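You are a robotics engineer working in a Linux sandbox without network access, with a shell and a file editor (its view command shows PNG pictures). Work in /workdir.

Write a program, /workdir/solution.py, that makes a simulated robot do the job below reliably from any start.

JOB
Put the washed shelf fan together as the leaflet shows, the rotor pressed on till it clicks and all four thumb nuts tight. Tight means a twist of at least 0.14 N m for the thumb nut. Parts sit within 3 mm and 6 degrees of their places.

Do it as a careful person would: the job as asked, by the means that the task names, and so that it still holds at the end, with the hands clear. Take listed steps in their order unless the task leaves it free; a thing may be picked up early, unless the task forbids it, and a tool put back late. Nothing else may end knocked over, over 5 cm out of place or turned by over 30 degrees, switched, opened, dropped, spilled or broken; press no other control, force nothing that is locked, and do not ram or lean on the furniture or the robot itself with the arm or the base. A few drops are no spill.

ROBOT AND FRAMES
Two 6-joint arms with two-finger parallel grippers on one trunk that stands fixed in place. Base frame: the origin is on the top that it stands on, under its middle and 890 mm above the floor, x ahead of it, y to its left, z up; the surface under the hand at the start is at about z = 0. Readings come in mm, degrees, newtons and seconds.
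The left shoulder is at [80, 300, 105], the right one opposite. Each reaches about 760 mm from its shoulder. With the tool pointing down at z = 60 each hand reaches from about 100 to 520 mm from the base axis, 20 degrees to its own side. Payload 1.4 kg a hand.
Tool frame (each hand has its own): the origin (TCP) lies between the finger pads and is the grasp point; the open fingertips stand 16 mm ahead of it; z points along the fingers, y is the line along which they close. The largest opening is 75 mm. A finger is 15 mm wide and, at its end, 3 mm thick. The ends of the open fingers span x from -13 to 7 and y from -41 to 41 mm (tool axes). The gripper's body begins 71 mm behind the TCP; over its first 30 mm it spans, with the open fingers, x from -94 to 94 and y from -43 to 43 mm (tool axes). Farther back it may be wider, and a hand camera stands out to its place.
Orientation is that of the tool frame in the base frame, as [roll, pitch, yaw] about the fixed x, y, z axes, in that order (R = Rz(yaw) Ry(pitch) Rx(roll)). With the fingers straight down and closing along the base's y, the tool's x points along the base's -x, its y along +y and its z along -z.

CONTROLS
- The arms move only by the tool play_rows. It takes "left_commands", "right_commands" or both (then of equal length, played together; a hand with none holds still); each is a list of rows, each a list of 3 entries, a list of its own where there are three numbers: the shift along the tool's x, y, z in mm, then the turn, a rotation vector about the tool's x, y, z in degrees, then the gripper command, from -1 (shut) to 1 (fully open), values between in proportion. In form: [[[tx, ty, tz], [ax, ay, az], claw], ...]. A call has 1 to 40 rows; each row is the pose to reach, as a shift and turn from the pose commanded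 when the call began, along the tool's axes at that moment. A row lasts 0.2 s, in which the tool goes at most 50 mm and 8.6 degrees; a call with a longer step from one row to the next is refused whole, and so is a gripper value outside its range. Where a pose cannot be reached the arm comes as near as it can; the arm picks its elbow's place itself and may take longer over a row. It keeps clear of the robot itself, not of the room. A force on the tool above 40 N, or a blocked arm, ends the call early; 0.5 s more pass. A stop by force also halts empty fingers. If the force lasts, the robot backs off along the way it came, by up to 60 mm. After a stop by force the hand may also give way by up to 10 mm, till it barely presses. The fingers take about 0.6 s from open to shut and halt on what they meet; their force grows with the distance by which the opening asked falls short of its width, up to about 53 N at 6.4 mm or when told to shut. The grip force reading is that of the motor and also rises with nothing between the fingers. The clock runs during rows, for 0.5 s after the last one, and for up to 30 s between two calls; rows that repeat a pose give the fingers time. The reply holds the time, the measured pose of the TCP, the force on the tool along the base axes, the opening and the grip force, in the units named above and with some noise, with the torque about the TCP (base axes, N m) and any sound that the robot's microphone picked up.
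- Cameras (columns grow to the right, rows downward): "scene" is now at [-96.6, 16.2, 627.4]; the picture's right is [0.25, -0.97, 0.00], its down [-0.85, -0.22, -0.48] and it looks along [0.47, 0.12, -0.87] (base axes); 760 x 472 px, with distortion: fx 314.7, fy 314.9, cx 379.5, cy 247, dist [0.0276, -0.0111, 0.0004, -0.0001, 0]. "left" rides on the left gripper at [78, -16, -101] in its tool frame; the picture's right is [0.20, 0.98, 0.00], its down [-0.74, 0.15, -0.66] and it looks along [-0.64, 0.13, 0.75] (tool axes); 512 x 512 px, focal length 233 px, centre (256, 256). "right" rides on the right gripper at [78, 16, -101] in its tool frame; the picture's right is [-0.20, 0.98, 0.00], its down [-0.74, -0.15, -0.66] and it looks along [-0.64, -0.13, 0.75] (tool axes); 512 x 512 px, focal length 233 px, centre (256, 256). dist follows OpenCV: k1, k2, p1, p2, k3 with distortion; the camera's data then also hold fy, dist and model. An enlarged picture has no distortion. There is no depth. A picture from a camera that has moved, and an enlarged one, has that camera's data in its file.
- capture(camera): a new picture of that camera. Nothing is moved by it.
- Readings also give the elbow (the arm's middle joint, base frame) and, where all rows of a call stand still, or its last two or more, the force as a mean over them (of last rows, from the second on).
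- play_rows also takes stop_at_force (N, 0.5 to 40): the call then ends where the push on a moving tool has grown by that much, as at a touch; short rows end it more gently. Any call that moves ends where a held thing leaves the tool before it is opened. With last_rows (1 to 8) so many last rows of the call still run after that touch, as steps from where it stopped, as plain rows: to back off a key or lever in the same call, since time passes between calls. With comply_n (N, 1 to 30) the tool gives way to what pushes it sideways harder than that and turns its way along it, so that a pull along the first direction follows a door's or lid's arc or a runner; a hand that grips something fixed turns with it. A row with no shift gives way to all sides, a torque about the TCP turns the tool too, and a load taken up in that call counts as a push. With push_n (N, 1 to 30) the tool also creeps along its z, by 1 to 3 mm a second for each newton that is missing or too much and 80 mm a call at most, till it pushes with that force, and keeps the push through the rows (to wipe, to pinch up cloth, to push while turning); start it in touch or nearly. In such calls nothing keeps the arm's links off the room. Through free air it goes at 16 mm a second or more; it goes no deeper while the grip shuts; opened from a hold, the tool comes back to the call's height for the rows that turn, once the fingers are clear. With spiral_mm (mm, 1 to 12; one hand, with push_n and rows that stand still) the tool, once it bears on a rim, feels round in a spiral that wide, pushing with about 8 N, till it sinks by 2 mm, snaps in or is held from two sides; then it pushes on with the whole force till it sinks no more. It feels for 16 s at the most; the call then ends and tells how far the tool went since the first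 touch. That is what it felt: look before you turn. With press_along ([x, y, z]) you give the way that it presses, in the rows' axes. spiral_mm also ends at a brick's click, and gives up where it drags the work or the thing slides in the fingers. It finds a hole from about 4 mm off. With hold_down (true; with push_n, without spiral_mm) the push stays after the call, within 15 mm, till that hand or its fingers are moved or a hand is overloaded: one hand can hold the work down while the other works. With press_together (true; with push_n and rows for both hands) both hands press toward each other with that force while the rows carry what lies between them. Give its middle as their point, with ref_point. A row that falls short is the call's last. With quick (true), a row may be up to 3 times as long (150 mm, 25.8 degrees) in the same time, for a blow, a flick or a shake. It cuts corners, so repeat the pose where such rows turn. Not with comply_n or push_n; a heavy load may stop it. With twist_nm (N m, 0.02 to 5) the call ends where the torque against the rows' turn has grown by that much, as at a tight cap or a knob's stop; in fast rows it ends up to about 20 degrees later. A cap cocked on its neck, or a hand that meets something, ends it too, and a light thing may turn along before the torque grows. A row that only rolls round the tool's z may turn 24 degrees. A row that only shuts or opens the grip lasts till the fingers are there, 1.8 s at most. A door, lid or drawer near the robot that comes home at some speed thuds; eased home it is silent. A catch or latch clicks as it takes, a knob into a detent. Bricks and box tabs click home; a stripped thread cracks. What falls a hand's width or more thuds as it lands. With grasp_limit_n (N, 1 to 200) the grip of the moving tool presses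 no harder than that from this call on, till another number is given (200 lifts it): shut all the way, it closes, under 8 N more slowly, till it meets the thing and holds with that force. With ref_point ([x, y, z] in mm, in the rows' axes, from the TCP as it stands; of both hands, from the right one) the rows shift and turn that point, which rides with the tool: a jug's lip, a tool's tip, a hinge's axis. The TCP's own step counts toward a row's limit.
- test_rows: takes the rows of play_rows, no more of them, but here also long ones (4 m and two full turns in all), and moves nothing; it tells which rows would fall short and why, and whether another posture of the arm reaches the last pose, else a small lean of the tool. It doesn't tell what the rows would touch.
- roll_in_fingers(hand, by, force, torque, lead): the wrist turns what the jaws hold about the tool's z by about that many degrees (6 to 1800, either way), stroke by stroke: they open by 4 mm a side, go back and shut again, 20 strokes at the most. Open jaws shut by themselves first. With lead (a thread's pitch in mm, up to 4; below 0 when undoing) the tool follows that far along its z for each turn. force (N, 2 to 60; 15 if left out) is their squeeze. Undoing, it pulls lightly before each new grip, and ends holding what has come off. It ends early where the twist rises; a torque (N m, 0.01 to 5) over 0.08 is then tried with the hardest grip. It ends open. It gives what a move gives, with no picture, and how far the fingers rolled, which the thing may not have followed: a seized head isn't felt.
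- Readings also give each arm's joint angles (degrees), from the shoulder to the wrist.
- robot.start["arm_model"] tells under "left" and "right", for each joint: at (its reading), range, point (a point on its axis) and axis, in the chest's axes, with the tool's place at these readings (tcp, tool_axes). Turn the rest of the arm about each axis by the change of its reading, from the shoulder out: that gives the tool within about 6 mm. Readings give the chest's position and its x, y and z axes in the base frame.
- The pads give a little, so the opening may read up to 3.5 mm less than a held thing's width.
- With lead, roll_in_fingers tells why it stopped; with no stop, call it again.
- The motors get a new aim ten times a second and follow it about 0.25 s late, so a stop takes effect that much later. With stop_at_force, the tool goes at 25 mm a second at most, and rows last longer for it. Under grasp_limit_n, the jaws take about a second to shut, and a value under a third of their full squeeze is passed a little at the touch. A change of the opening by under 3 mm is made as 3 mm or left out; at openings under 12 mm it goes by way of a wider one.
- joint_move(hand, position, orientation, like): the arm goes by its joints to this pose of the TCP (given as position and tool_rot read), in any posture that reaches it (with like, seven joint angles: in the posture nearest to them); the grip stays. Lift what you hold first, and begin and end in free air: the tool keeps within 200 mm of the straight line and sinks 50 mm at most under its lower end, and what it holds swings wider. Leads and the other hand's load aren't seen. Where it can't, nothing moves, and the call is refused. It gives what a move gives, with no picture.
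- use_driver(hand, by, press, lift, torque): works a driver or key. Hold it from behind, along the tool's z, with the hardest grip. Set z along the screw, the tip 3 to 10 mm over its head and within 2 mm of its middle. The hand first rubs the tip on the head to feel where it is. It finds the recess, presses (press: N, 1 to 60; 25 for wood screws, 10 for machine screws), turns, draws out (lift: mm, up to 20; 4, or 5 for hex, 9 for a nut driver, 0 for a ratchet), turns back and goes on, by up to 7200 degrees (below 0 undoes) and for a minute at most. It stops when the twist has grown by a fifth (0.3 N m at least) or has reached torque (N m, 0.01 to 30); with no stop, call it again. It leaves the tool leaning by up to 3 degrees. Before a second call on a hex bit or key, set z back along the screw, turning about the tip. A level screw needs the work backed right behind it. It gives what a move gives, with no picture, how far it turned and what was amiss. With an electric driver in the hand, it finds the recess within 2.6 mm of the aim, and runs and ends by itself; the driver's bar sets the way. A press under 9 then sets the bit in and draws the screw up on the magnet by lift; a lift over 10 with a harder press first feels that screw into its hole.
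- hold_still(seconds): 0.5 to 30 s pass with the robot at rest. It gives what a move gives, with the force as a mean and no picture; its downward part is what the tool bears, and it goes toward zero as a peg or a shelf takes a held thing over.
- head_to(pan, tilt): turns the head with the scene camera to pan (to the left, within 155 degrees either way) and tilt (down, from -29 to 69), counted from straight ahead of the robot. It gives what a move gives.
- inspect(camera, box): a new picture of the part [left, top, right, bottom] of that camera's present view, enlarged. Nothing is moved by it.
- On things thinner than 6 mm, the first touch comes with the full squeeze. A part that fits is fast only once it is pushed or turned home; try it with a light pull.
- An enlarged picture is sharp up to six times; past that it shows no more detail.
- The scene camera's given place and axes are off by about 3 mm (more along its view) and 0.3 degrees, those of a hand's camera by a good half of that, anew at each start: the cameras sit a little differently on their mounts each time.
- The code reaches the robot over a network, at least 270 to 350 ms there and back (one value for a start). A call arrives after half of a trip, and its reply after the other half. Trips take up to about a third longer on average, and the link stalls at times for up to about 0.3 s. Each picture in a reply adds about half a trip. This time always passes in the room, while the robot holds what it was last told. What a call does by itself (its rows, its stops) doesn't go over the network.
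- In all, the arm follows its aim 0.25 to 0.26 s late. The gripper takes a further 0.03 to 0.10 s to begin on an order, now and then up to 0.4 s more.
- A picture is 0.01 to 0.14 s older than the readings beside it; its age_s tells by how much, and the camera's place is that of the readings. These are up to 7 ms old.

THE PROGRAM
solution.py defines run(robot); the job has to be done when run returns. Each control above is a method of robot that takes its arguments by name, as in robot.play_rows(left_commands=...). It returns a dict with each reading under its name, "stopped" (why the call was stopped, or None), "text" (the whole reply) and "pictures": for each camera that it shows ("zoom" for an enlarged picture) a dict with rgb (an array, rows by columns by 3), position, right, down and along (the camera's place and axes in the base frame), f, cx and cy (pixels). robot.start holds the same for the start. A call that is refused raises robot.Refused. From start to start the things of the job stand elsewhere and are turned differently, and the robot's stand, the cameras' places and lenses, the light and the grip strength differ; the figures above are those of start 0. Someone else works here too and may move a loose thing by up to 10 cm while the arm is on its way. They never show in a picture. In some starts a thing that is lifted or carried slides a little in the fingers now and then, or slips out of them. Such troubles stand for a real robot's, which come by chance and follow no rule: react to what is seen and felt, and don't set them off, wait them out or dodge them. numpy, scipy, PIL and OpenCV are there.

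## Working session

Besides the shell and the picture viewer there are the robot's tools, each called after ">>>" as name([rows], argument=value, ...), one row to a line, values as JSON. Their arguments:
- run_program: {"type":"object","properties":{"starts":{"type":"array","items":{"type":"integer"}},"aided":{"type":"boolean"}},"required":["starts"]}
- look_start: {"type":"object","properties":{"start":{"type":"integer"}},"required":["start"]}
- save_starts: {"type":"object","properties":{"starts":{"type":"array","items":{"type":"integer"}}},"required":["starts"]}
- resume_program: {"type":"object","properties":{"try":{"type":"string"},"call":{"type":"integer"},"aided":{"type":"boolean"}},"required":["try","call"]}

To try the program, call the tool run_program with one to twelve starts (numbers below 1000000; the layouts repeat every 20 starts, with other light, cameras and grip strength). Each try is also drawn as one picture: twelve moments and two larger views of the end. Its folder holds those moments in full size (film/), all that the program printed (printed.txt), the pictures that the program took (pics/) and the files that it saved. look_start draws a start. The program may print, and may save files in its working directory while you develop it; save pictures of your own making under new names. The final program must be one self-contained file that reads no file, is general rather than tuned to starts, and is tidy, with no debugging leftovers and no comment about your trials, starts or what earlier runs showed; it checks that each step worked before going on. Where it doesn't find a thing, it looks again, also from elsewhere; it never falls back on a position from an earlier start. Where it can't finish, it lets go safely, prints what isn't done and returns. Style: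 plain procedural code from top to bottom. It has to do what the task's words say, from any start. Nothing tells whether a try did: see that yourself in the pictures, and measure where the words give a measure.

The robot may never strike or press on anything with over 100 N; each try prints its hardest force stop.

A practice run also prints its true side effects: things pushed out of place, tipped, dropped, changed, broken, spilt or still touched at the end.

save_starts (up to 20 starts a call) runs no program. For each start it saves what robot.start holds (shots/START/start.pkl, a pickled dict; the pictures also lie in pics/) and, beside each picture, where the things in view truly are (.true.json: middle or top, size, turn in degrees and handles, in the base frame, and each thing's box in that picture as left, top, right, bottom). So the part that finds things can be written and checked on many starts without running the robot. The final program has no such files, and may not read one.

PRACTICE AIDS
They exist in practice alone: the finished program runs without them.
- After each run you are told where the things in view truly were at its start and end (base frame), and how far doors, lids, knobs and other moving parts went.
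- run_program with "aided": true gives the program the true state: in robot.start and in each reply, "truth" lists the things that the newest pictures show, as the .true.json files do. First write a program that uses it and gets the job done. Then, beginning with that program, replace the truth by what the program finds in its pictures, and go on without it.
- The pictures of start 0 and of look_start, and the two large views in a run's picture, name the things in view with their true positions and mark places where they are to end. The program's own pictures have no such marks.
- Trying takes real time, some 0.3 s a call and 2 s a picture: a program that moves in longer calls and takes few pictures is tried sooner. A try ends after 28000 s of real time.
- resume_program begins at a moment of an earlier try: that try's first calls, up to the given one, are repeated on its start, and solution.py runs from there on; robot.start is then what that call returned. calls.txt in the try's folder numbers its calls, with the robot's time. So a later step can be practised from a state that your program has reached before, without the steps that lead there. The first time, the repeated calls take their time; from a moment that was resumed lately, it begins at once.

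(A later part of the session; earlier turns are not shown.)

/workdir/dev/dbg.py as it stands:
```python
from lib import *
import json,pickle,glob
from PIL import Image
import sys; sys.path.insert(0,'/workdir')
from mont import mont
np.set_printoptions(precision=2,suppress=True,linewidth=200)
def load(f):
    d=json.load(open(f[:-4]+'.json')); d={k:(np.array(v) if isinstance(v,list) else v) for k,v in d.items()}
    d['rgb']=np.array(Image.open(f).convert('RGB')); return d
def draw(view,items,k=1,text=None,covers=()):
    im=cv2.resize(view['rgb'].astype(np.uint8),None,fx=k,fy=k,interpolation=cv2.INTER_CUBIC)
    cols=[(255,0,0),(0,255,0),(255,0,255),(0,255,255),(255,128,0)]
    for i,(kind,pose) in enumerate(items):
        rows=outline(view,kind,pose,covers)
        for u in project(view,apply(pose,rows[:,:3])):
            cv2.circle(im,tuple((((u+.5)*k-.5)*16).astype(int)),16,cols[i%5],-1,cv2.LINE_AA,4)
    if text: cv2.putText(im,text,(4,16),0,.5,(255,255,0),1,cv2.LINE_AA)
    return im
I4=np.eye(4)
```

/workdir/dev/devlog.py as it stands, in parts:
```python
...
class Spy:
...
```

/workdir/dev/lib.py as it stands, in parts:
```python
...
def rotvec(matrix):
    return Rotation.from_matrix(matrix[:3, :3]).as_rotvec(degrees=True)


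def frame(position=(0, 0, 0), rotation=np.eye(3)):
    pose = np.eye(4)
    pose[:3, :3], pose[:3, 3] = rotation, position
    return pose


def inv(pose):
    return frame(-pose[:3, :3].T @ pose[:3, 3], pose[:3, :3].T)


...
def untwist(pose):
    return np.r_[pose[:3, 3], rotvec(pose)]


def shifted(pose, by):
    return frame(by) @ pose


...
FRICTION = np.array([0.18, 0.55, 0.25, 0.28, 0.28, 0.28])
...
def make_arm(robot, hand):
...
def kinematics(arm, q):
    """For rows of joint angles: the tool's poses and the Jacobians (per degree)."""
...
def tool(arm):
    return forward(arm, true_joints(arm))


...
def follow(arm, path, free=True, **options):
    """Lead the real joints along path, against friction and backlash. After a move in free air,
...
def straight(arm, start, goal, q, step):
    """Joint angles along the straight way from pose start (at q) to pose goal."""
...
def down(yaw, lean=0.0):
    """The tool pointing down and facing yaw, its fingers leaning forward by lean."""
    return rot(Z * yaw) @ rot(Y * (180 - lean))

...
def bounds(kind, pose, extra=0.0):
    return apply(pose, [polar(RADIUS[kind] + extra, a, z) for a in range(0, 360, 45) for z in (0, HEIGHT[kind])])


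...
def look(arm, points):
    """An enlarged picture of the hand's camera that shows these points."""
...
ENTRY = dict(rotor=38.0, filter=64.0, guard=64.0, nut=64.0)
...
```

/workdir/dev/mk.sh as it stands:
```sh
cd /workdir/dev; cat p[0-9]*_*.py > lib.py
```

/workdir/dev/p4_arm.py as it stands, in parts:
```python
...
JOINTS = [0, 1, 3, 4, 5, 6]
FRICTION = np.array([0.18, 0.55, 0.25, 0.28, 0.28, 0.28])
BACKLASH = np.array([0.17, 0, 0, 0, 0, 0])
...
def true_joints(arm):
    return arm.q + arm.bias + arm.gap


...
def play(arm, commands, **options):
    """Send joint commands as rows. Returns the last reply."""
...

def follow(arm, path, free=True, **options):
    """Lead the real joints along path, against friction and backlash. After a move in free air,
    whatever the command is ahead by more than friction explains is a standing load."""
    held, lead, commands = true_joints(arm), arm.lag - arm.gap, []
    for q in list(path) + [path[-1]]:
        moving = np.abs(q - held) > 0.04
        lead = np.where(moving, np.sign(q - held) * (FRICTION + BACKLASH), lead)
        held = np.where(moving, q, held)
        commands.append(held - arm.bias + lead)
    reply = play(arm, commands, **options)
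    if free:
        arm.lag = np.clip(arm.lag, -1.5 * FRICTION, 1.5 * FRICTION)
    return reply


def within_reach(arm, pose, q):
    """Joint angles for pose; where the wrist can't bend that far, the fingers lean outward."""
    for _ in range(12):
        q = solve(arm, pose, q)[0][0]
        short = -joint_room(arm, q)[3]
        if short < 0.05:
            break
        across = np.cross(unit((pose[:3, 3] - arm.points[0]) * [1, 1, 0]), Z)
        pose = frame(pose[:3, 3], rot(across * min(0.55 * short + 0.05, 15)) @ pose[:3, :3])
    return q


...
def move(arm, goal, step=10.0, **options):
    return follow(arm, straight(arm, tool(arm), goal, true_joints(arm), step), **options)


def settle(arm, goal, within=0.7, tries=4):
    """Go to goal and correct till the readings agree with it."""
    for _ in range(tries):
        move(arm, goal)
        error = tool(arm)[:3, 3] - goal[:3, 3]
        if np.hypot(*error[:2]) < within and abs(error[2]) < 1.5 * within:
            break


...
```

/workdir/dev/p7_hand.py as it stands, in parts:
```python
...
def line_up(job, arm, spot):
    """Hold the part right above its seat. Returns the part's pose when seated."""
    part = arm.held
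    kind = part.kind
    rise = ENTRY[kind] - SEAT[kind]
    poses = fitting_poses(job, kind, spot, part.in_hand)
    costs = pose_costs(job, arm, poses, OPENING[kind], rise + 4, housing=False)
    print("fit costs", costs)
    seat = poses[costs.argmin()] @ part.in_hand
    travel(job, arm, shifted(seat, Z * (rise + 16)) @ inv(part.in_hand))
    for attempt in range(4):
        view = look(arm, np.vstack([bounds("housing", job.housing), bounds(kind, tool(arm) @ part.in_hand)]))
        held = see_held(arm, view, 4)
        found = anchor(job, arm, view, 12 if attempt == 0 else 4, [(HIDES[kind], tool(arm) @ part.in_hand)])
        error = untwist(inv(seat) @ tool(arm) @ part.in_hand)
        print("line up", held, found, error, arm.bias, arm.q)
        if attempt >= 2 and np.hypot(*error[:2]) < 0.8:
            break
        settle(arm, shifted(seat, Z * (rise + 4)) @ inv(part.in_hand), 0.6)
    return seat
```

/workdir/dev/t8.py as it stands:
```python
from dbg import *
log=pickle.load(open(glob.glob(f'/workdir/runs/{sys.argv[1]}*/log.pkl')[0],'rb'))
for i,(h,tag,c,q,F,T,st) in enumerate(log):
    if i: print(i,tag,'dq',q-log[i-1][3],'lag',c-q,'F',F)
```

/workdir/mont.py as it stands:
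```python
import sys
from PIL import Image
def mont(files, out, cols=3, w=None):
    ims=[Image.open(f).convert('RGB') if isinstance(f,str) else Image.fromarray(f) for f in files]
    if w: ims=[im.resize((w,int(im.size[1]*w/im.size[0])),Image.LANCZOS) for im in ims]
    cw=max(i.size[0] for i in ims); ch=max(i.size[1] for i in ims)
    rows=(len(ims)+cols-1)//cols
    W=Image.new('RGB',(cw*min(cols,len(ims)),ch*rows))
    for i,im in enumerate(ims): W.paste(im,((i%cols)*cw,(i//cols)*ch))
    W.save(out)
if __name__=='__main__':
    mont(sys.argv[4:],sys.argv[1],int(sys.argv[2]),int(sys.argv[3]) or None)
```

```bash
cd /workdir/dev; ls ../runs; python3 t8.py 011
```

```text
002_start0
003_start0
004_start0
005_start2
006_start0
007_start0
008_start0
009_start0
010_start0
010_start3
011_start0
1 B dq [1.07 0.25 1.74 0.95 1.31 1.16] lag [-0.02  0.56  0.49  0.23  0.36 -0.06] F [0.9 0.2 2.2]
2 A dq [-0.8  -0.39 -0.41 -1.24 -0.93 -0.89] lag [-0.73 -0.56 -0.6  -0.03 -0.21 -0.66] F [-1.5  0.1 -2.2]
3 B dq [0.83 0.41 0.91 1.22 1.21 0.82] lag [-0.05  0.53 -0.01  0.25  0.08  0.01] F [2.3 1.2 1.7]
4 A dq [-1.   -0.31 -0.86 -0.98 -1.22 -1.  ] lag [-0.55 -0.66 -0.66 -0.27 -0.21 -0.48] F [-1.  -0.1 -0.7]
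5 B dq [0.82 0.21 0.6  1.04 1.12 1.11] lag [ 0.14  0.63  0.24  0.19  0.17 -0.1 ] F [0.  0.5 1.3]
6 A dq [-0.8  -0.43 -0.75 -1.16 -0.92 -0.9 ] lag [-0.56 -0.43 -0.51 -0.15 -0.41 -0.7 ] F [-1.7  0.6 -1.9]
7 B dq [0.66 0.38 0.84 1.   0.73 0.66] lag [0.28 0.68 0.15 0.35 0.36 0.15] F [-1.6 -1.8  0.4]
8 A dq [-0.64 -0.48 -0.86 -0.9  -0.83 -0.74] lag [-0.58 -0.34 -0.49 -0.26 -0.31 -0.61] F [-1.8 -0.9 -2.6]
9 B dq [0.81 0.62 0.42 1.3  1.23 0.61] lag [ 0.11  0.53  0.59 -0.06 -0.05  0.27] F [-0.1  0.5  0.8]
10 A dq [-1.12 -0.5  -0.17 -1.27 -1.23 -1.12] lag [-0.27 -0.46 -0.74 -0.29 -0.31 -0.1 ] F [-1.3  0.8 -1.9]
11 B dq [0.85 0.03 0.94 0.96 0.94 0.95] lag [ 0.38  1.01 -0.18  0.25  0.25  0.45] F [ 2.7 -0.2  1.2]
12 A dq [-0.91  0.07 -1.18 -0.72 -1.04 -0.91] lag [-0.21 -0.56 -0.49 -0.53 -0.21 -0.15] F [-1.1  0.4 -1.2]
13 B5 dq [1.1  0.02 1.02 1.   1.03 1.1 ] lag [ 0.18  0.92 -0.01 -0.03  0.26  0.25] F [-0.1 -1.8  0.9]
14 A5 dq [-0.96 -0.44 -0.5  -1.19 -1.03 -0.96] lag [-0.36 -0.14 -1.01 -0.34 -0.21 -0.29] F [-0.5  0.9 -0.5]
15 B5 dq [1.1  0.54 0.36 1.05 1.12 1.2 ] lag [0.04 0.82 0.13 0.11 0.17 0.  ] F [ 0.6 -1.1  0.4]
16 A5 dq [-0.9  -0.23 -1.16 -0.94 -0.92 -1.  ] lag [-0.57 -0.44 -0.21 -0.44 -0.41 -0.5 ] F [ 0.   1.2 -1.3]
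17 B5 dq [0.48 0.54 0.93 1.05 0.85 0.37] lag [0.46 0.52 0.36 0.   0.24 0.63] F [ 0.4 -0.8  0.9]
18 A5 dq [-0.6  -0.36 -0.9  -0.96 -0.85 -0.6 ] lag [-0.44 -0.62 -0.23 -0.54 -0.41 -0.28] F [ 0.1  1.3 -2.2]
19 B5 dq [0.71 0.57 0.68 0.88 0.84 0.71] lag [0.35 0.31 0.59 0.09 0.24 0.51] F [-0.2  1.   1.4]
20 A5 dq [-0.66 -0.59 -0.32 -1.12 -0.84 -0.66] lag [-0.49 -0.59 -0.6  -0.3  -0.41 -0.33] F [-0.3  0.8 -1.3]
21 B5 dq [0.87 0.36 0.82 0.87 0.92 1.17] lag [0.14 0.55 0.08 0.34 0.17 0.01] F [-0.2 -0.6  1.5]
22 A5 dq [-0.99 -0.24 -0.9  -1.01 -1.21 -1.38] lag [-0.38 -0.71 -0.52 -0.15 -0.11 -0.11] F [ 0.1  0.1 -2.1]
23 Bs dq [0.65 0.18 0.8  1.25 0.84 0.95] lag [0.47 0.61 0.18 0.1  0.55 0.44] F [0.7 0.1 0.1]
24 As dq [-0.69 -0.46 -0.94 -1.12 -0.54 -0.69] lag [-0.33 -0.43 -0.38 -0.28 -0.41 -0.37] F [-0.9  1.2 -1.1]
25 Bs dq [0.87 0.32 1.27 0.83 0.54 0.66] lag [ 0.3   0.75 -0.14  0.39  0.55  0.47] F [-0.1 -0.7  0.4]
26 As dq [-0.93 -0.48 -0.83 -0.91 -0.74 -0.83] lag [-0.27 -0.27 -0.81 -0.21 -0.21 -0.2 ] F [ 0.2  0.6 -1. ]
27 Bs dq [0.95 0.6  0.92 0.91 0.93 0.84] lag [ 0.29  0.64 -0.23  0.38  0.35  0.45] F [ 1.  -0.9  0.8]
28 As dq [-1.02 -0.45 -1.39 -0.8  -0.83 -1.01] lag [-0.2  -0.42 -0.34 -0.32 -0.32 -0.03] F [0.5 1.1 0.2]
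29 Bs dq [1.14 0.5  1.08 0.75 0.93 1.23] lag [0.17 0.58 0.07 0.42 0.26 0.23] F [ 1.1 -0.7  1.2]
30 As dq [-0.99 -0.46 -0.88 -0.89 -0.93 -0.89] lag [-0.35 -0.46 -0.55 -0.18 -0.31 -0.38] F [ 0.5  2.2 -1.5]
31 Bs dq [1.17 0.42 0.75 0.98 1.13 0.97] lag [-0.02  0.62  0.21  0.34  0.06  0.15] F [0.6 0.3 0.6]
32 As dq [-1.23 -0.6  -0.45 -1.   -1.33 -1.12] lag [-0.29 -0.28 -0.84 -0.16 -0.11 -0.23] F [-0.2  0.5 -1.2]
33 Bf dq [1.06 0.56 0.56 0.92 1.34 0.96] lag [0.15 0.66 0.1  0.42 0.05 0.31] F [ 1.2 -0.5  1.1]
34 Af dq [-1.03 -0.35 -0.94 -0.75 -0.94 -0.93] lag [-0.32 -0.5  -0.46 -0.33 -0.51 -0.26] F [ 0.1  0.3 -1.9]
35 Bf dq [ 0.91 -0.07  1.19  0.8   0.65  0.81] lag [ 0.27  1.07 -0.15  0.36  0.34  0.44] F [ 0.7 -1.6  0.8]
36 Af dq [-1.05 -0.3  -1.1  -0.74 -1.04 -1.05] lag [-0.18 -0.13 -0.55 -0.4  -0.12 -0.02] F [2.1 1.8 1.1]
37 Bf dq [1.06 0.86 0.8  0.97 1.23 0.96] lag [0.26 0.5  0.15 0.13 0.15 0.52] F [ 1.4 -0.7  1. ]
38 Af dq [-0.82 -0.33 -0.66 -1.23 -1.04 -0.71] lag [-0.43 -0.66 -0.68 -0.14 -0.31 -0.26] F [ 1.1  0.7 -1.7]
39 Bf dq [0.81 0.03 0.78 0.93 0.83 1.11] lag [0.26 0.81 0.03 0.43 0.36 0.13] F [ 0.5 -0.3  0.7]
40 Af dq [-0.82 -0.49 -0.36 -0.99 -0.73 -1.22] lag [-0.42 -0.19 -1.11 -0.08 -0.41 -0.16] F [ 0.5  0.9 -1.6]
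41 Bf dq [0.72 0.41 0.79 0.83 0.74 0.82] lag [ 0.35  0.9  -0.4   0.59  0.34  0.52] F [ 1.2 -0.3  0.4]
42 Af dq [-0.81 -0.25 -1.18 -0.6  -0.74 -0.81] lag [-0.34 -0.35 -0.72 -0.32 -0.41 -0.17] F [ 0.4  1.5 -1.4]
43 tiny dq [-0.03 -0.   -0.06 -0.04 -0.    0.07] lag [-0.36 -0.4  -0.71 -0.33 -0.46 -0.29] F [ 0.5  0.9 -1.2]
44 tiny dq [-0.35 -0.18 -0.08 -0.34 -0.39 -0.35] lag [-0.06 -0.27 -0.67 -0.04 -0.12  0.01] F [ 0.9  1.  -0.7]
45 tiny dq [ 0.02  0.01 -0.03  0.02  0.    0.02] lag [-0.13 -0.33 -0.69 -0.11 -0.17 -0.06] F [ 1.   0.5 -1.4]
46 tiny dq [-0.1   0.01 -0.25 -0.07  0.   -0.1 ] lag [-0.08 -0.39 -0.5  -0.09 -0.22 -0.01] F [-0.3  1.3 -1.5]
47 tiny dq [ 0.   -0.09  0.01 -0.02  0.    0.  ] lag [-0.13 -0.35 -0.56 -0.12 -0.27 -0.06] F [ 0.1  1.3 -0.2]
48 tiny dq [ 0.11 -0.04 -0.02 -0.04  0.    0.11] lag [-0.29 -0.36 -0.58 -0.14 -0.32 -0.22] F [ 0.6  0.7 -0.6]
49 tiny dq [-0.03  0.01 -0.03  0.02 -0.   -0.03] lag [-0.31 -0.43 -0.6  -0.21 -0.37 -0.24] F [-0.1 -0.7 -0.9]
50 tiny dq [-0.01 -0.07 -0.09 -0.03 -0.   -0.11] lag [-0.35 -0.4  -0.55 -0.22 -0.42 -0.18] F [2.5 1.4 0.6]
51 tiny dq [-0.06  0.05 -0.1   0.05  0.    0.04] lag [-0.34 -0.5  -0.51 -0.32 -0.47 -0.28] F [ 0.   0.1 -1. ]
52 tiny dq [-0.01 -0.07  0.04 -0.06  0.   -0.01] lag [-0.38 -0.48 -0.59 -0.31 -0.52 -0.32] F [-0.3  0.3 -1.6]
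53 tiny dq [-0.25 -0.35 -0.04 -0.42 -0.51 -0.25] lag [-0.18 -0.18 -0.61  0.06 -0.07 -0.11] F [ 0.7  0.8 -0.3]
54 tiny dq [0. 0. 0. 0. 0. 0.] lag [-0.23 -0.23 -0.66  0.01 -0.12 -0.16] F [-0.2 -0.2 -1.2]
55 tiny dq [-0.02 -0.02 -0.04 -0.04  0.    0.08] lag [-0.26 -0.26 -0.67 -0.   -0.17 -0.29] F [ 1.8  0.5 -0.2]
56 tiny dq [-0.04 -0.06  0.   -0.04 -0.   -0.04] lag [-0.27 -0.25 -0.72 -0.01 -0.22 -0.31] F [-1.8  0.4 -1.2]
57 tiny2 dq [-0.02 -0.01  0.01 -0.   -0.   -0.02] lag [-0.27 -0.25 -0.74 -0.02 -0.23 -0.3 ] F [-0.5  0.2 -0.8]
58 tiny2 dq [-0.    0.   -0.02  0.02 -0.    0.  ] lag [-0.28 -0.26 -0.73 -0.05 -0.24 -0.31] F [-1.3  0.2 -0.1]
59 tiny2 dq [-0.01  0.02 -0.02  0.   -0.   -0.01] lag [-0.28 -0.29 -0.72 -0.06 -0.25 -0.31] F [-0.9  1.  -1.5]
60 tiny2 dq [-0.05  0.02 -0.05  0.02 -0.   -0.05] lag [-0.23 -0.32 -0.68 -0.1  -0.25 -0.27] F [ 0.4  1.4 -1.4]
61 tiny2 dq [-0.03 -0.1   0.07 -0.07  0.    0.07] lag [-0.21 -0.23 -0.76 -0.04 -0.27 -0.34] F [ 0.4  0.3 -0.8]
62 tiny2 dq [-0.    0.   -0.02  0.02 -0.    0.  ] lag [-0.22 -0.24 -0.74 -0.07 -0.28 -0.35] F [-0.3  0.8 -0.5]
63 tiny2 dq [0. 0. 0. 0. 0. 0.] lag [-0.23 -0.25 -0.75 -0.08 -0.29 -0.36] F [-1.2  0.2 -0.8]
64 tiny2 dq [-0.01  0.02 -0.02  0.   -0.   -0.01] lag [-0.23 -0.28 -0.74 -0.09 -0.3  -0.37] F [0.8 0.1 0.2]
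65 tiny2 dq [ 0.01  0.03 -0.08  0.05  0.    0.01] lag [-0.25 -0.32 -0.68 -0.15 -0.31 -0.39] F [ 0.5  1.  -1. ]
66 tiny2 dq [-0.01  0.02 -0.02  0.   -0.   -0.01] lag [-0.25 -0.35 -0.67 -0.16 -0.32 -0.39] F [ 0.  -0.1 -0.8]
67 mid dq [-0.02 -0.24 -0.06 -0.3  -0.   -0.02] lag [-0.39 -0.26 -0.75 -0.01 -0.46 -0.52] F [ 0.8  1.5 -1.3]
68 mid dq [-0.46  0.   -0.37 -0.03 -0.52 -0.36] lag [-0.08 -0.42 -0.53 -0.14 -0.1  -0.32] F [-0.6 -0.1 -1.7]
69 mid dq [-0.03 -0.12 -0.12 -0.25 -0.13 -0.43] lag [-0.2  -0.44 -0.57 -0.03 -0.12 -0.03] F [-0.4  1.2 -1.1]
70 mid dq [ 0.06 -0.3  -0.04 -0.16  0.1   0.06] lag [-0.41 -0.29 -0.67 -0.03 -0.36 -0.24] F [-1.8  1.3 -2. ]
71 mid dq [-0.16 -0.26 -0.24 -0.2  -0.22 -0.16] lag [-0.39 -0.19 -0.58  0.02 -0.29 -0.23] F [-3.   0.7 -3.3]
72 mid dq [-0.03 -0.13  0.02 -0.18 -0.11 -0.03] lag [-0.52 -0.2  -0.75  0.05 -0.33 -0.35] F [-1.2  1.  -1.2]
```

```bash
cd /workdir; cat > solution.py <<'E'
import sys; sys.path.insert(0,'/workdir/dev')
import devlog
from lib import *
import lib, pickle
def run(robot):
    robot=devlog.Spy(robot)
    a=make_arm(robot,'right')
    P=(330,-300,110)
    goal=frame(P,down(0,0))
    follow(a,straight(a,tool(a),goal,a.q,30),free=False)
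    def go(rows,tag):
        r=robot.play_rows(right_commands=[[list(x[:3]),list(x[3:]),1] for x in rows])
        print(tag,r['right_position'],r['right_tool_rot'],r['right_joint angles'],r['right_elbow'])
    go([[0,0,0,0,0,0]],'0')
    go([[0,6,0,0,0,0]],'y6')
    for k in range(14): go([[0,.25,0,0,0,0]],'y.25')
    go([[0,0,6,0,0,0]],'z6')
    for k in range(14): go([[0,0,.25,0,0,0]],'z.25')
    go([[0,0,0,2,0,0]],'rx2')
    for k in range(14): go([[0,0,0,.07,0,0]],'rx.07')
    for k in range(12): go([[0,0,1,0,0,0]],'z1')
    for k in range(10): go([[0,0,0,0,0,0]],'0')
E
```

```text
(no output)
```

>>> run_program(starts=[0], aided=true)

```text
start 0: the program ran to its end; ended at 69 s after 69 calls; force stops 0; side effects: none; picture: runs/012_start0/film.png
truly, at the start (base frame, mm): dust filter middle [212.0, -210.0, 18.0], turned -86.0 degrees; wire guard middle [143.0, -23.0, 19.0], turned 101.0 degrees; seven-vane rotor middle [167.0, 161.0, 27.0], turned 45.0 degrees; thumb nut middle [319.0, 150.0, 20.0], turned -132.0 degrees; thumb nut middle [443.0, 216.0, 20.0], turned -31.0 degrees; thumb nut middle [377.0, 29.0, 20.0], turned -171.0 degrees; thumb nut middle [417.0, 109.0, 20.0], turned -126.0 degrees; fan leaflet middle [547.0, -100.0, 133.0], turned -90.0 degrees; misting bottle trigger middle [219.0, 458.0, 184.0], turned to -0.0 degrees (shut 0.0, open 20.0); misting bottle middle [189.0, 463.0, 114.0], turned 170.0 degrees; fan housing middle [290.0, -30.0, 44.0], turned -90.0 degrees; fan work board middle [290.0, -30.0, 12.0], turned -90.0 degrees
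truly, at the end (base frame, mm): dust filter middle [212.0, -210.0, 18.0], turned -86.0 degrees; wire guard middle [143.0, -23.0, 19.0], turned 101.0 degrees; seven-vane rotor middle [167.0, 161.0, 27.0], turned 45.0 degrees; thumb nut middle [319.0, 150.0, 20.0], turned -132.0 degrees; thumb nut middle [443.0, 216.0, 20.0], turned -31.0 degrees; thumb nut middle [377.0, 29.0, 20.0], turned -171.0 degrees; thumb nut middle [417.0, 109.0, 20.0], turned -126.0 degrees; misting bottle trigger middle [219.0, 458.0, 184.0], turned to -0.0 degrees (shut 0.0, open 20.0); fan housing middle [290.0, -30.0, 44.0], turned -90.0 degrees; misting bottle middle [189.0, 463.0, 114.0], turned 170.0 degrees; fan work board middle [290.0, -30.0, 12.0], turned -90.0 degrees; fan leaflet middle [547.0, -100.0, 133.0], turned -90.0 degrees
truly, parts that move: misting bottle trigger turns from 0 (shut) to 20 (open) degrees: -0 at the start, -0 to -0 on the way, -0 at the end
329.2, -294.2, 102.6] [-177.2, 0.3, -179.8] [2.6, 9.0, 0.0, 100.0, 70.8, 92.8, 2.4] [121.2, -297.0, 366.1]
z1 [329.6, -294.3, 102.4] [-177.2, 0.4, -179.8] [2.5, 9.0, 0.0, 100.0, 70.8, 92.8, 2.3] [121.2, -297.0, 366.1]
z1 [330.1, -295.0, 101.5] [-177.0, 0.5, 179.8] [2.5, 9.0, 0.0, 100.2, 70.5, 93.0, 2.7] [121.2, -297.0, 366.1]
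z1 [329.8, -294.0, 100.8] [-177.0, 0.5, 179.8] [2.6, 9.0, 0.0, 100.3, 70.3, 93.0, 2.9] [121.2, -297.0, 366.1]
z1 [330.0, -294.3, 100.3] [-177.0, 0.5, 179.8] [2.6, 9.0, 0.0, 100.5, 70.1, 93.0, 2.9] [121.2, -297.0, 366.1]
z1 [330.1, -293.5, 99.9] [-177.0, 0.6, 179.8] [2.7, 9.0, 0.0, 100.5, 70.0, 93.0, 3.0] [121.2, -297.0, 366.1]
z1 [330.5, -293.5, 98.5] [-177.0, 0.6, 179.8] [2.7, 9.0, 0.0, 100.8, 69.7, 93.0, 3.0] [121.2, -297.0, 366.1]
z1 [329.4, -293.7, 96.9] [-177.0, 0.5, 179.8] [2.7, 9.0, 0.0, 101.2, 69.4, 93.0, 3.0] [121.2, -297.0, 366.1]
z1 [329.9, -293.6, 96.7] [-177.0, 0.6, 179.8] [2.7, 9.0, 0.0, 101.2, 69.3, 93.0, 3.0] [121.2, -297.0, 366.1]
z1 [330.3, -293.9, 96.1] [-177.0, 0.7, 179.7] [2.7, 9.0, 0.0, 101.4, 69.1, 93.0, 3.0] [121.2, -297.0, 366.1]
z1 [330.8, -293.8, 95.7] [-177.0, 0.8, 179.8] [2.7, 9.0, 0.0, 101.4, 68.9, 93.0, 3.0] [121.2, -297.0, 366.1]
z1 [330.6, -293.7, 93.9] [-177.0, 0.8, 179.8] [2.7, 9.0, 0.0, 101.9, 68.4, 93.0, 3.0] [121.2, -297.0, 366.1]
z1 [330.9, -294.0, 93.7] [-177.0, 0.9, 179.7] [2.6, 9.0, 0.0, 101.9, 68.4, 93.0, 2.9] [121.2, -297.0, 366.1]
0 [330.8, -294.0, 93.7] [-177.0, 0.9, 179.7] [2.6, 9.0, 0.0, 101.9, 68.4, 93.0, 2.9] [121.2, -297.0, 366.1]
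0 [330.8, -294.0, 93.7] [-177.0, 0.9, 179.7] [2.6, 9.0, 0.0, 101.9, 68.4, 93.0, 2.9] [121.2, -297.0, 366.1]
0 [330.8, -294.0, 93.6] [-177.0, 0.8, 179.7] [2.6, 9.1, 0.0, 101.9, 68.4, 93.0, 2.9] [121.2, -297.0, 366.1]
0 [330.8, -294.0, 93.6] [-177.0, 0.8, 179.7] [2.6, 9.1, 0.0, 101.9, 68.4, 93.0, 2.9] [121.2, -297.0, 366.1]
0 [330.7, -294.0, 93.6] [-177.0, 0.8, 179.7] [2.6, 9.1, 0.0, 101.9, 68.4, 93.0, 2.9] [121.2, -297.0, 366.1]
0 [330.7, -294.0, 93.5] [-177.0, 0.8, 179.7] [2.6, 9.1, 0.0, 101.9, 68.4, 93.0, 2.9] [121.8, -297.1, 365.9]
0 [330.7, -294.0, 93.5] [-177.0, 0.8, 179.7] [2.6, 9.1, 0.0, 101.9, 68.4, 93.0, 2.9] [121.8, -297.1, 365.9]
0 [330.7, -294.0, 93.5] [-177.0, 0.8, 179.7] [2.6, 9.1, 0.0, 101.9, 68.4, 93.0, 2.9] [121.8, -297.1, 365.9]
0 [330.6, -294.0, 93.4] [-177.0, 0.8, 179.7] [2.6, 9.1, 0.0, 101.9, 68.4, 93.0, 2.9] [121.8, -297.1, 365.9]
0 [330.6, -294.0, 93.4] [-177.0, 0.8, 179.7] [2.6, 9.1, 0.0, 101.9, 68.4, 93.0, 2.9] [121.8, -297.1, 365.9]
```

```bash
cd /workdir; cat runs/012*/printed.txt
```

```text
0 [330.4, -300.8, 110.2] [179.9, 0.1, -180.0] [-0.2, 9.2, 0.0, 98.0, 72.7, 89.9, -0.2] [122.1, -299.9, 366.1]
y6 [330.5, -297.5, 110.1] [179.9, 0.1, 179.9] [0.4, 9.2, 0.0, 98.0, 72.7, 89.9, 0.5] [122.1, -299.9, 366.1]
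y.25 [330.5, -297.3, 110.1] [179.9, 0.1, -180.0] [0.5, 9.2, 0.0, 98.0, 72.7, 89.9, 0.5] [121.9, -299.0, 366.1]
y.25 [330.5, -297.3, 110.1] [179.9, 0.1, -180.0] [0.5, 9.2, 0.0, 98.0, 72.7, 89.9, 0.5] [121.9, -299.0, 366.1]
y.25 [330.4, -296.7, 110.1] [179.9, 0.1, -180.0] [0.5, 9.2, 0.0, 98.0, 72.7, 89.9, 0.5] [121.9, -299.0, 366.1]
y.25 [329.4, -296.8, 109.9] [179.9, 0.0, -180.0] [0.5, 9.1, 0.0, 98.2, 72.7, 89.9, 0.5] [121.9, -299.0, 366.1]
y.25 [329.7, -296.3, 109.9] [179.9, 0.0, -180.0] [0.6, 9.1, 0.0, 98.2, 72.7, 89.9, 0.6] [121.9, -299.0, 366.1]
y.25 [329.7, -296.3, 109.9] [179.9, 0.0, -179.9] [0.7, 9.1, 0.0, 98.2, 72.7, 89.9, 0.6] [121.9, -299.0, 366.1]
y.25 [329.6, -296.0, 110.1] [179.9, 0.0, -180.0] [0.7, 9.1, 0.0, 98.2, 72.7, 89.9, 0.7] [121.9, -299.0, 366.1]
y.25 [329.6, -296.0, 110.1] [179.9, 0.0, -179.9] [0.7, 9.1, 0.0, 98.2, 72.7, 89.9, 0.7] [121.9, -299.0, 366.1]
y.25 [329.6, -295.9, 110.1] [179.9, 0.0, -179.9] [0.7, 9.1, 0.0, 98.2, 72.7, 89.9, 0.7] [121.9, -299.0, 366.1]
y.25 [329.6, -295.9, 110.1] [179.9, 0.0, -179.9] [0.7, 9.1, 0.0, 98.2, 72.7, 89.9, 0.7] [121.9, -299.0, 366.1]
y.25 [329.5, -295.9, 110.1] [179.9, 0.0, -179.9] [0.7, 9.0, 0.0, 98.2, 72.7, 89.9, 0.7] [121.9, -299.0, 366.1]
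y.25 [329.2, -295.4, 110.1] [179.9, 0.0, -179.9] [0.8, 9.0, 0.0, 98.2, 72.7, 89.9, 0.7] [121.0, -298.9, 365.9]
y.25 [329.1, -295.4, 110.1] [179.9, 0.0, -179.9] [0.8, 9.0, 0.0, 98.3, 72.7, 89.9, 0.7] [121.0, -298.9, 365.9]
y.25 [329.2, -293.9, 110.0] [179.9, 0.0, -179.9] [1.1, 9.0, 0.0, 98.2, 72.7, 89.9, 1.0] [121.0, -298.9, 365.9]
z6 [330.3, -294.1, 106.6] [179.9, 0.3, -179.9] [1.0, 9.0, 0.0, 99.0, 71.7, 89.9, 1.0] [121.0, -298.9, 365.9]
z.25 [330.2, -294.1, 106.6] [179.9, 0.3, -179.9] [1.0, 9.0, 0.0, 99.0, 71.7, 89.9, 1.0] [121.0, -298.9, 365.9]
z.25 [330.5, -294.1, 106.1] [179.9, 0.4, -179.9] [1.0, 9.0, 0.0, 99.1, 71.5, 89.9, 1.0] [121.0, -298.9, 365.9]
z.25 [330.9, -293.9, 105.8] [179.9, 0.4, -179.9] [1.0, 9.0, 0.0, 99.1, 71.4, 89.9, 1.0] [121.0, -298.9, 365.9]
z.25 [329.9, -294.3, 105.1] [179.9, 0.3, -180.0] [1.0, 9.0, 0.0, 99.3, 71.4, 89.9, 1.0] [121.0, -298.9, 365.9]
z.25 [330.1, -293.8, 104.5] [179.9, 0.3, -179.9] [1.0, 9.0, 0.0, 99.4, 71.2, 89.9, 1.0] [121.0, -298.9, 365.9]
z.25 [330.0, -293.8, 104.5] [179.9, 0.3, -179.9] [1.0, 9.0, 0.0, 99.4, 71.2, 89.9, 1.0] [121.0, -298.9, 365.9]
z.25 [330.0, -293.8, 104.5] [179.9, 0.3, -179.9] [1.1, 9.0, 0.0, 99.4, 71.2, 89.9, 1.0] [121.0, -298.9, 365.9]
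z.25 [330.1, -293.8, 104.1] [179.9, 0.3, -179.9] [1.1, 9.0, 0.0, 99.5, 71.1, 89.9, 1.0] [121.0, -298.9, 365.9]
z.25 [330.1, -293.8, 104.0] [179.9, 0.3, -179.9] [1.1, 9.0, 0.0, 99.6, 71.1, 89.9, 1.0] [121.0, -298.9, 365.9]
z.25 [330.0, -293.8, 104.0] [179.9, 0.3, -179.9] [1.1, 9.0, 0.0, 99.6, 71.1, 89.9, 1.0] [121.0, -298.9, 365.9]
z.25 [330.0, -293.8, 104.0] [179.9, 0.3, -179.9] [1.1, 9.0, 0.0, 99.6, 71.1, 89.9, 1.0] [121.0, -298.9, 365.9]
z.25 [330.0, -293.8, 104.0] [179.9, 0.3, -179.9] [1.1, 9.0, 0.0, 99.6, 71.1, 89.9, 1.0] [121.0, -298.9, 365.9]
z.25 [329.9, -293.8, 104.0] [179.9, 0.3, -179.9] [1.1, 9.0, 0.0, 99.6, 71.1, 89.9, 1.0] [121.0, -298.9, 365.9]
z.25 [330.2, -293.9, 103.8] [179.9, 0.3, -179.9] [1.1, 9.0, 0.0, 99.6, 71.1, 89.9, 1.0] [121.0, -298.9, 365.9]
rx2 [328.9, -294.5, 102.5] [-177.9, 0.2, -179.9] [2.1, 9.0, 0.0, 99.9, 70.9, 92.1, 2.0] [121.0, -298.0, 366.0]
rx.07 [329.1, -294.4, 102.5] [-177.9, 0.3, -179.9] [2.1, 9.0, 0.0, 99.9, 70.9, 92.1, 2.0] [121.0, -298.0, 366.0]
rx.07 [329.1, -294.4, 102.5] [-177.9, 0.3, -179.9] [2.1, 9.0, 0.0, 99.9, 70.9, 92.1, 2.0] [121.0, -298.0, 366.0]
rx.07 [329.1, -294.4, 102.5] [-177.9, 0.3, -179.9] [2.1, 9.0, 0.0, 99.9, 70.9, 92.1, 2.0] [121.0, -298.0, 366.0]
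rx.07 [329.1, -294.3, 102.6] [-177.9, 0.3, -179.9] [2.2, 9.0, 0.0, 99.9, 70.9, 92.1, 2.0] [121.0, -298.0, 366.0]
rx.07 [329.1, -294.3, 102.6] [-177.9, 0.3, -179.9] [2.2, 9.0, 0.0, 99.9, 70.9, 92.1, 2.0] [121.0, -298.0, 366.0]
rx.07 [329.1, -294.3, 102.6] [-177.9, 0.3, -179.9] [2.2, 9.0, 0.0, 99.9, 70.9, 92.1, 2.0] [121.0, -298.0, 366.0]
rx.07 [329.1, -294.3, 102.6] [-177.9, 0.3, -179.8] [2.2, 9.0, 0.0, 99.9, 70.9, 92.1, 2.0] [121.0, -298.0, 366.0]
rx.07 [329.1, -294.2, 102.6] [-177.2, 0.3, -179.8] [2.6, 9.0, 0.0, 99.9, 70.9, 92.8, 2.4] [121.2, -297.0, 366.1]
rx.07 [329.3, -294.4, 102.6] [-177.2, 0.3, -179.8] [2.5, 9.0, 0.0, 99.9, 70.8, 92.8, 2.3] [121.2, -297.0, 366.1]
rx.07 [329.2, -294.3, 102.6] [-177.2, 0.3, -179.8] [2.6, 9.0, 0.0, 100.0, 70.8, 92.8, 2.4] [121.2, -297.0, 366.1]
rx.07 [329.2, -294.3, 102.6] [-177.2, 0.3, -179.8] [2.6, 9.0, 0.0, 100.0, 70.8, 92.8, 2.4] [121.2, -297.0, 366.1]
rx.07 [329.2, -294.2, 102.6] [-177.2, 0.3, -179.8] [2.6, 9.0, 0.0, 100.0, 70.8, 92.8, 2.4] [121.2, -297.0, 366.1]
rx.07 [329.2, -294.2, 102.6] [-177.2, 0.3, -179.8] [2.6, 9.0, 0.0, 100.0, 70.8, 92.8, 2.4] [121.2, -297.0, 366.1]
rx.07 [329.2, -294.2, 102.6] [-177.2, 0.3, -179.8] [2.6, 9.0, 0.0, 100.0, 70.8, 92.8, 2.4] [121.2, -297.0, 366.1]
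z1 [329.6, -294.3, 102.4] [-177.2, 0.4, -179.8] [2.5, 9.0, 0.0, 100.0, 70.8, 92.8, 2.3] [121.2, -297.0, 366.1]
z1 [330.1, -295.0, 101.5] [-177.0, 0.5, 179.8] [2.5, 9.0, 0.0, 100.2, 70.5, 93.0, 2.7] [121.2, -297.0, 366.1]
z1 [329.8, -294.0, 100.8] [-177.0, 0.5, 179.8] [2.6, 9.0, 0.0, 100.3, 70.3, 93.0, 2.9] [121.2, -297.0, 366.1]
z1 [330.0, -294.3, 100.3] [-177.0, 0.5, 179.8] [2.6, 9.0, 0.0, 100.5, 70.1, 93.0, 2.9] [121.2, -297.0, 366.1]
z1 [330.1, -293.5, 99.9] [-177.0, 0.6, 179.8] [2.7, 9.0, 0.0, 100.5, 70.0, 93.0, 3.0] [121.2, -297.0, 366.1]
z1 [330.5, -293.5, 98.5] [-177.0, 0.6, 179.8] [2.7, 9.0, 0.0, 100.8, 69.7, 93.0, 3.0] [121.2, -297.0, 366.1]
z1 [329.4, -293.7, 96.9] [-177.0, 0.5, 179.8] [2.7, 9.0, 0.0, 101.2, 69.4, 93.0, 3.0] [121.2, -297.0, 366.1]
z1 [329.9, -293.6, 96.7] [-177.0, 0.6, 179.8] [2.7, 9.0, 0.0, 101.2, 69.3, 93.0, 3.0] [121.2, -297.0, 366.1]
z1 [330.3, -293.9, 96.1] [-177.0, 0.7, 179.7] [2.7, 9.0, 0.0, 101.4, 69.1, 93.0, 3.0] [121.2, -297.0, 366.1]
z1 [330.8, -293.8, 95.7] [-177.0, 0.8, 179.8] [2.7, 9.0, 0.0, 101.4, 68.9, 93.0, 3.0] [121.2, -297.0, 366.1]
z1 [330.6, -293.7, 93.9] [-177.0, 0.8, 179.8] [2.7, 9.0, 0.0, 101.9, 68.4, 93.0, 3.0] [121.2, -297.0, 366.1]
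z1 [330.9, -294.0, 93.7] [-177.0, 0.9, 179.7] [2.6, 9.0, 0.0, 101.9, 68.4, 93.0, 2.9] [121.2, -297.0, 366.1]
0 [330.8, -294.0, 93.7] [-177.0, 0.9, 179.7] [2.6, 9.0, 0.0, 101.9, 68.4, 93.0, 2.9] [121.2, -297.0, 366.1]
0 [330.8, -294.0, 93.7] [-177.0, 0.9, 179.7] [2.6, 9.0, 0.0, 101.9, 68.4, 93.0, 2.9] [121.2, -297.0, 366.1]
0 [330.8, -294.0, 93.6] [-177.0, 0.8, 179.7] [2.6, 9.1, 0.0, 101.9, 68.4, 93.0, 2.9] [121.2, -297.0, 366.1]
0 [330.8, -294.0, 93.6] [-177.0, 0.8, 179.7] [2.6, 9.1, 0.0, 101.9, 68.4, 93.0, 2.9] [121.2, -297.0, 366.1]
0 [330.7, -294.0, 93.6] [-177.0, 0.8, 179.7] [2.6, 9.1, 0.0, 101.9, 68.4, 93.0, 2.9] [121.2, -297.0, 366.1]
0 [330.7, -294.0, 93.5] [-177.0, 0.8, 179.7] [2.6, 9.1, 0.0, 101.9, 68.4, 93.0, 2.9] [121.8, -297.1, 365.9]
0 [330.7, -294.0, 93.5] [-177.0, 0.8, 179.7] [2.6, 9.1, 0.0, 101.9, 68.4, 93.0, 2.9] [121.8, -297.1, 365.9]
0 [330.7, -294.0, 93.5] [-177.0, 0.8, 179.7] [2.6, 9.1, 0.0, 101.9, 68.4, 93.0, 2.9] [121.8, -297.1, 365.9]
0 [330.6, -294.0, 93.4] [-177.0, 0.8, 179.7] [2.6, 9.1, 0.0, 101.9, 68.4, 93.0, 2.9] [121.8, -297.1, 365.9]
0 [330.6, -294.0, 93.4] [-177.0, 0.8, 179.7] [2.6, 9.1, 0.0, 101.9, 68.4, 93.0, 2.9] [121.8, -297.1, 365.9]
```

```bash
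cd /workdir/dev; cat > t9.py <<'E'
from dbg import *
from scipy.optimize import least_squares
S=pickle.load(open('/workdir/shots/0/start.pkl','rb'))
rb=SimpleNamespace(start=S)
A={h:make_arm(rb,h) for h in('left','right')}
for run in('010_start0','010_start3'):
    log=pickle.load(open(f'/workdir/runs/{run}/log.pkl','rb'))
    for seg in range(4):
        L=log[seg*49:seg*49+49]; a=A[L[0][0]]
        C=np.array([l[2] for l in L]); Q=np.array([l[3] for l in L])
        Pc,J=kinematics(a,C); Pq=kinematics(a,Q)[0]
        e=Pc[:,:3,3]-Pq[:,:3,3]
        def res(x):
            F=np.abs(x[:6]); y=C[0].copy(); out=[]
            for i in range(len(C)):
                y=np.clip(y,C[i]-F,C[i]+F)
                out.append(e[i]-J[i,:3]@(C[i]-y)-x[6:9])
            return np.array(out)[3:].ravel()
        r=least_squares(res,np.r_[.2,.5,.3,.1,.1,.1,0,0,0],diff_step=1e-2,x_scale=1)
        R=res(r.x).reshape(-1,3)
        old=least_squares(lambda o:res(np.r_[FRICTION,o]),np.zeros(3)); Ro=old.fun.reshape(-1,3)
        print(run,seg,'F',np.abs(r.x[:6]),'off',r.x[6:],'rms',R.std(0),'old',Ro.std(0))
E
python3 t9.py
```

```text
010_start0 0 F [0.22 0.61 0.18 0.19 0.16 0.  ] off [ 0.68 -0.06  0.22] rms [0.87 0.63 0.9 ] old [0.89 0.91 0.95]
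010_start0 1 F [0.29 0.79 0.24 0.22 0.32 0.  ] off [ 1.12 -0.53  0.88] rms [0.9  0.71 2.01] old [0.93 0.8  2.32]
010_start0 2 F [0.27 0.67 0.25 0.13 0.17 0.07] off [-0.15  0.34  0.3 ] rms [0.99 0.83 1.19] old [1.13 1.01 1.3 ]
010_start0 3 F [0.23 0.72 0.22 0.12 0.2  0.16] off [ 1.05 -0.06  0.79] rms [0.85 1.08 1.16] old [1.   1.15 1.45]
010_start3 0 F [0.19 0.59 0.26 0.18 0.2  0.07] off [0.48 0.12 1.09] rms [0.53 0.38 0.66] old [0.49 0.54 0.71]
010_start3 1 F [0.19 0.63 0.32 0.15 0.26 0.32] off [ 0.03 -0.22  1.32] rms [0.78 0.48 1.19] old [0.86 0.48 1.36]
010_start3 2 F [0.28 0.65 0.27 0.16 0.3  0.55] off [ 0.49 -0.16  0.69] rms [0.71 0.54 0.81] old [0.74 0.89 0.99]
010_start3 3 F [0.21 0.71 0.15 0.16 0.25 0.42] off [ 0.5  -0.62  0.74] rms [0.78 0.62 1.42] old [0.91 0.74 1.58]
```

```bash
cd /workdir/dev; python3 - <<'E'
s=open('p4_arm.py').read()
s=s.replace("FRICTION = np.array([0.18, 0.55, 0.25, 0.28, 0.28, 0.28])","FRICTION = np.array([0.23, 0.65, 0.25, 0.17, 0.22, 0.2])")
old=s[s.index('def follow('):s.index('def within_reach(')]
new='''def follow(arm, path, free=True, **options):
    """Lead the real joints along path, against friction and backlash. After a move in free air,
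    part of what the joints fell short by is put down to a standing load and allowed for."""
    held, way, commands = true_joints(arm), np.zeros(6), []
    for q in list(path) + [path[-1]]:
        moving = np.abs(q - held) > 0.06
        way, held = np.where(moving, np.sign(q - held), way), np.where(moving, q, held)
        commands.append(held - arm.bias + np.where(way, way * (FRICTION + BACKLASH), -arm.gap))
    reply = play(arm, commands, **options)
    if free and not reply["stopped"]:
        arm.lag = way * FRICTION + 0.6 * np.clip(arm.lag - way * FRICTION, -0.8, 0.8)
    return reply


'''
s=s.replace(old,new)
s=s.replace('''        error = tool(arm)[:3, 3] - goal[:3, 3]
        if np.hypot(*error[:2]) < within and abs(error[2]) < 1.5 * within:''','''        error = tool(arm)[:3, 3] - goal[:3, 3]
        print("      settle", error, rotvec(tool(arm) @ inv(goal)))
        if np.hypot(*error[:2]) < within and abs(error[2]) < max(1.2, within):''')
open('p4_arm.py','w').write(s)
s=open('p7_hand.py').read()
s+='''

GATES = dict(rotor=(34, 25), filter=(64,), guard=(64,), nut=(64,))


def lower(job, arm, seat):
    """Let the held part down through the narrow places on its way, lifting it again where it catches."""
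    part = arm.held
    base = seat[2, 3] - job.housing[2, 3]
    at = lambda height: shifted(seat, Z * (height - base)) @ inv(part.in_hand)
    height = lambda: (tool(arm) @ part.in_hand)[2, 3] - job.housing[2, 3]
    for gate in GATES[part.kind]:
        for attempt in range(4):
            settle(arm, at(gate + 2), 0.8, 6)
            for depth in (5, 10):
                move(arm, at(gate - depth), 3.5, free=False)
                print("   lower", gate, depth, untwist(inv(seat) @ tool(arm) @ part.in_hand), height(), arm.force)
                if height() < gate - 3:
                    break
            if height() < gate - 3:
                break
        else:
            return False
    return True
'''
s=s.replace('''        if attempt >= 2 and np.hypot(*error[:2]) < 0.8:
            break
        settle(arm, shifted(seat, Z * (rise + 4)) @ inv(part.in_hand), 0.6)''','''        if attempt == 0:
            settle(arm, shifted(seat, Z * (rise + 4)) @ inv(part.in_hand), 1.5, 2)''').replace("for attempt in range(4):\n        view","for attempt in range(2):\n        view")
open('p7_hand.py','w').write(s)
s=open('../runs/009_start0/solution.py').read()
old=s[s.index("        rise=ENTRY"):s.index("        view=look(a,bounds('housing',job.housing)); see_held")]
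new='''        ok=lower(job,a,seat); print('lower',ok)
        if not ok and kind!='nut': return
        for z in dict(rotor=(6,0,-8,-16,-22,-28,-34,-40),filter=(8,-3),guard=(-3,),nut=(5,))[kind]:
            r=move(a,shifted(seat,Z*z)@inv(part.in_hand),4,free=False)
            where(job,a,seat,z)
            if 'click' in r['text'] or r['stopped']: break
        move(a,tool(a),free=False)
'''
s=s.replace(old,new)
open('../solution.py','w').write(s)
E
sh mk.sh
```

```text
(no output)
```

>>> run_program(starts=[0], aided=true)

```text
start 0: the program ran to its end; ended at 157 s after 91 calls; force stops 1, the hardest at 40 N; side effects: fan filter is still touched; picture: runs/013_start0/film.png
truly, at the start (base frame, mm): dust filter middle [212.0, -210.0, 18.0], turned -86.0 degrees; wire guard middle [143.0, -23.0, 19.0], turned 101.0 degrees; seven-vane rotor middle [167.0, 161.0, 27.0], turned 45.0 degrees; thumb nut middle [319.0, 150.0, 20.0], turned -132.0 degrees; thumb nut middle [443.0, 216.0, 20.0], turned -31.0 degrees; thumb nut middle [377.0, 29.0, 20.0], turned -171.0 degrees; thumb nut middle [417.0, 109.0, 20.0], turned -126.0 degrees; fan leaflet middle [547.0, -100.0, 133.0], turned -90.0 degrees; misting bottle trigger middle [219.0, 458.0, 184.0], turned to -0.0 degrees (shut 0.0, open 20.0); misting bottle middle [189.0, 463.0, 114.0], turned 170.0 degrees; fan housing middle [290.0, -30.0, 44.0], turned -90.0 degrees; fan work board middle [290.0, -30.0, 12.0], turned -90.0 degrees
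truly, at the end (base frame, mm): dust filter middle [289.0, -27.0, 82.0], turned -90.0 degrees; wire guard middle [143.0, -23.0, 19.0], turned 101.0 degrees; seven-vane rotor middle [289.0, -30.0, 32.0], turned 4.0 degrees; thumb nut middle [319.0, 150.0, 20.0], turned -132.0 degrees; thumb nut middle [443.0, 216.0, 20.0], turned -31.0 degrees; thumb nut middle [417.0, 109.0, 20.0], turned -126.0 degrees; fan housing middle [289.0, -31.0, 44.0], turned -90.0 degrees; fan work board middle [290.0, -30.0, 12.0], turned -90.0 degrees; fan leaflet middle [547.0, -100.0, 133.0], turned -90.0 degrees; misting bottle trigger middle [219.0, 458.0, 184.0], turned to -0.0 degrees (shut 0.0, open 20.0); misting bottle middle [189.0, 463.0, 114.0], turned 170.0 degrees
truly, parts that move: misting bottle trigger turns from 0 (shut) to 20 (open) degrees: -0 at the start, -0 to -0 on the way, -0 at the end
[74 play_rows t=132.6] None ['stops so far: 2, the hardest at 40 N']
      settle [ 0.05 -0.87 -0.01] [ 0.09  0.28 -0.2 ]
   [75 play_rows t=133.8] None ['stops so far: 2, the hardest at 40 N']
      settle [ 0.36 -0.58  0.27] [0.09 0.08 0.  ]
   [76 play_rows t=135.4] None ['stops so far: 2, the hardest at 40 N']
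   lower 64 5 [ 0.28  0.01 26.75  0.23  0.28  0.1 ] 64.74913296393474 [2.  2.6 5.8]
   [77 play_rows t=137.2] None ['stops so far: 2, the hardest at 40 N']
   lower 64 10 [ 0.36  0.25 26.45  0.33  0.28  0.01] 64.44547637497493 [2.6 3.  9.7]
   [78 play_rows t=138.3] None ['stops so far: 2, the hardest at 40 N']
      settle [-0.25 -0.79 -0.33] [ 0.08 -0.12  0.05]
   [79 play_rows t=139.6] None ['stops so far: 2, the hardest at 40 N']
      settle [-0.21 -1.05 -0.23] [-0.01 -0.12  0.08]
   [80 play_rows t=140.8] None ['stops so far: 2, the hardest at 40 N']
      settle [-0.2  -0.64 -0.13] [-0.01 -0.02  0.06]
   [81 play_rows t=142.2] None ['stops so far: 2, the hardest at 40 N']
   lower 64 5 [ 0.27  0.15 26.49  0.12  0.08  0.02] 64.49401578853796 [1.  3.3 6.4]
   [82 play_rows t=143.8] None ['stops so far: 2, the hardest at 40 N']
   lower 64 10 [ 0.25  0.27 26.32  0.23  0.18  0.07] 64.31878718589122 [1.8 2.8 9.7]
   [83 play_rows t=144.9] None ['stops so far: 2, the hardest at 40 N']
      settle [-0.76 -1.64  0.09] [-0.41  0.19 -0.04]
   [84 play_rows t=146.2] None ['stops so far: 2, the hardest at 40 N']
      settle [-0.33 -0.61  0.38] [-0.11  0.08 -0.05]
   [85 play_rows t=147.8] None ['stops so far: 2, the hardest at 40 N']
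   lower 64 5 [-0.71  0.83 26.77  0.33  0.38 -0.01] 64.7709476948549 [0.1 0.7 3.9]
   [86 play_rows t=149.6] None ['stops so far: 2, the hardest at 40 N']
   lower 64 10 [-0.74  0.94 26.5   0.43  0.48  0.02] 64.49602961323914 [1.6 2.2 9.4]
   [87 play_rows t=150.8] None ['stops so far: 2, the hardest at 40 N']
      settle [ 1.06  0.91 -0.42] [-0.31  0.18  0.03]
   [88 play_rows t=152.0] None ['stops so far: 2, the hardest at 40 N']
      settle [1.7  1.5  0.36] [-0.02 -0.12 -0.02]
   [89 play_rows t=153.2] None ['stops so far: 2, the hardest at 40 N']
      settle [0.48 0.46 0.16] [ 0.18 -0.13  0.01]
   [90 play_rows t=154.8] None ['stops so far: 2, the hardest at 40 N']
   lower 64 5 [-0.59  0.66 26.65  0.23  0.28  0.02] 64.6458846766144 [1.3 2.8 5.6]
   [91 play_rows t=156.6] None ['stops so far: 2, the hardest at 40 N']
   lower 64 10 [-0.53  0.71 26.37  0.33  0.38  0.05] 64.37165454329633 [1.6 4.  9.3]
lower False
```

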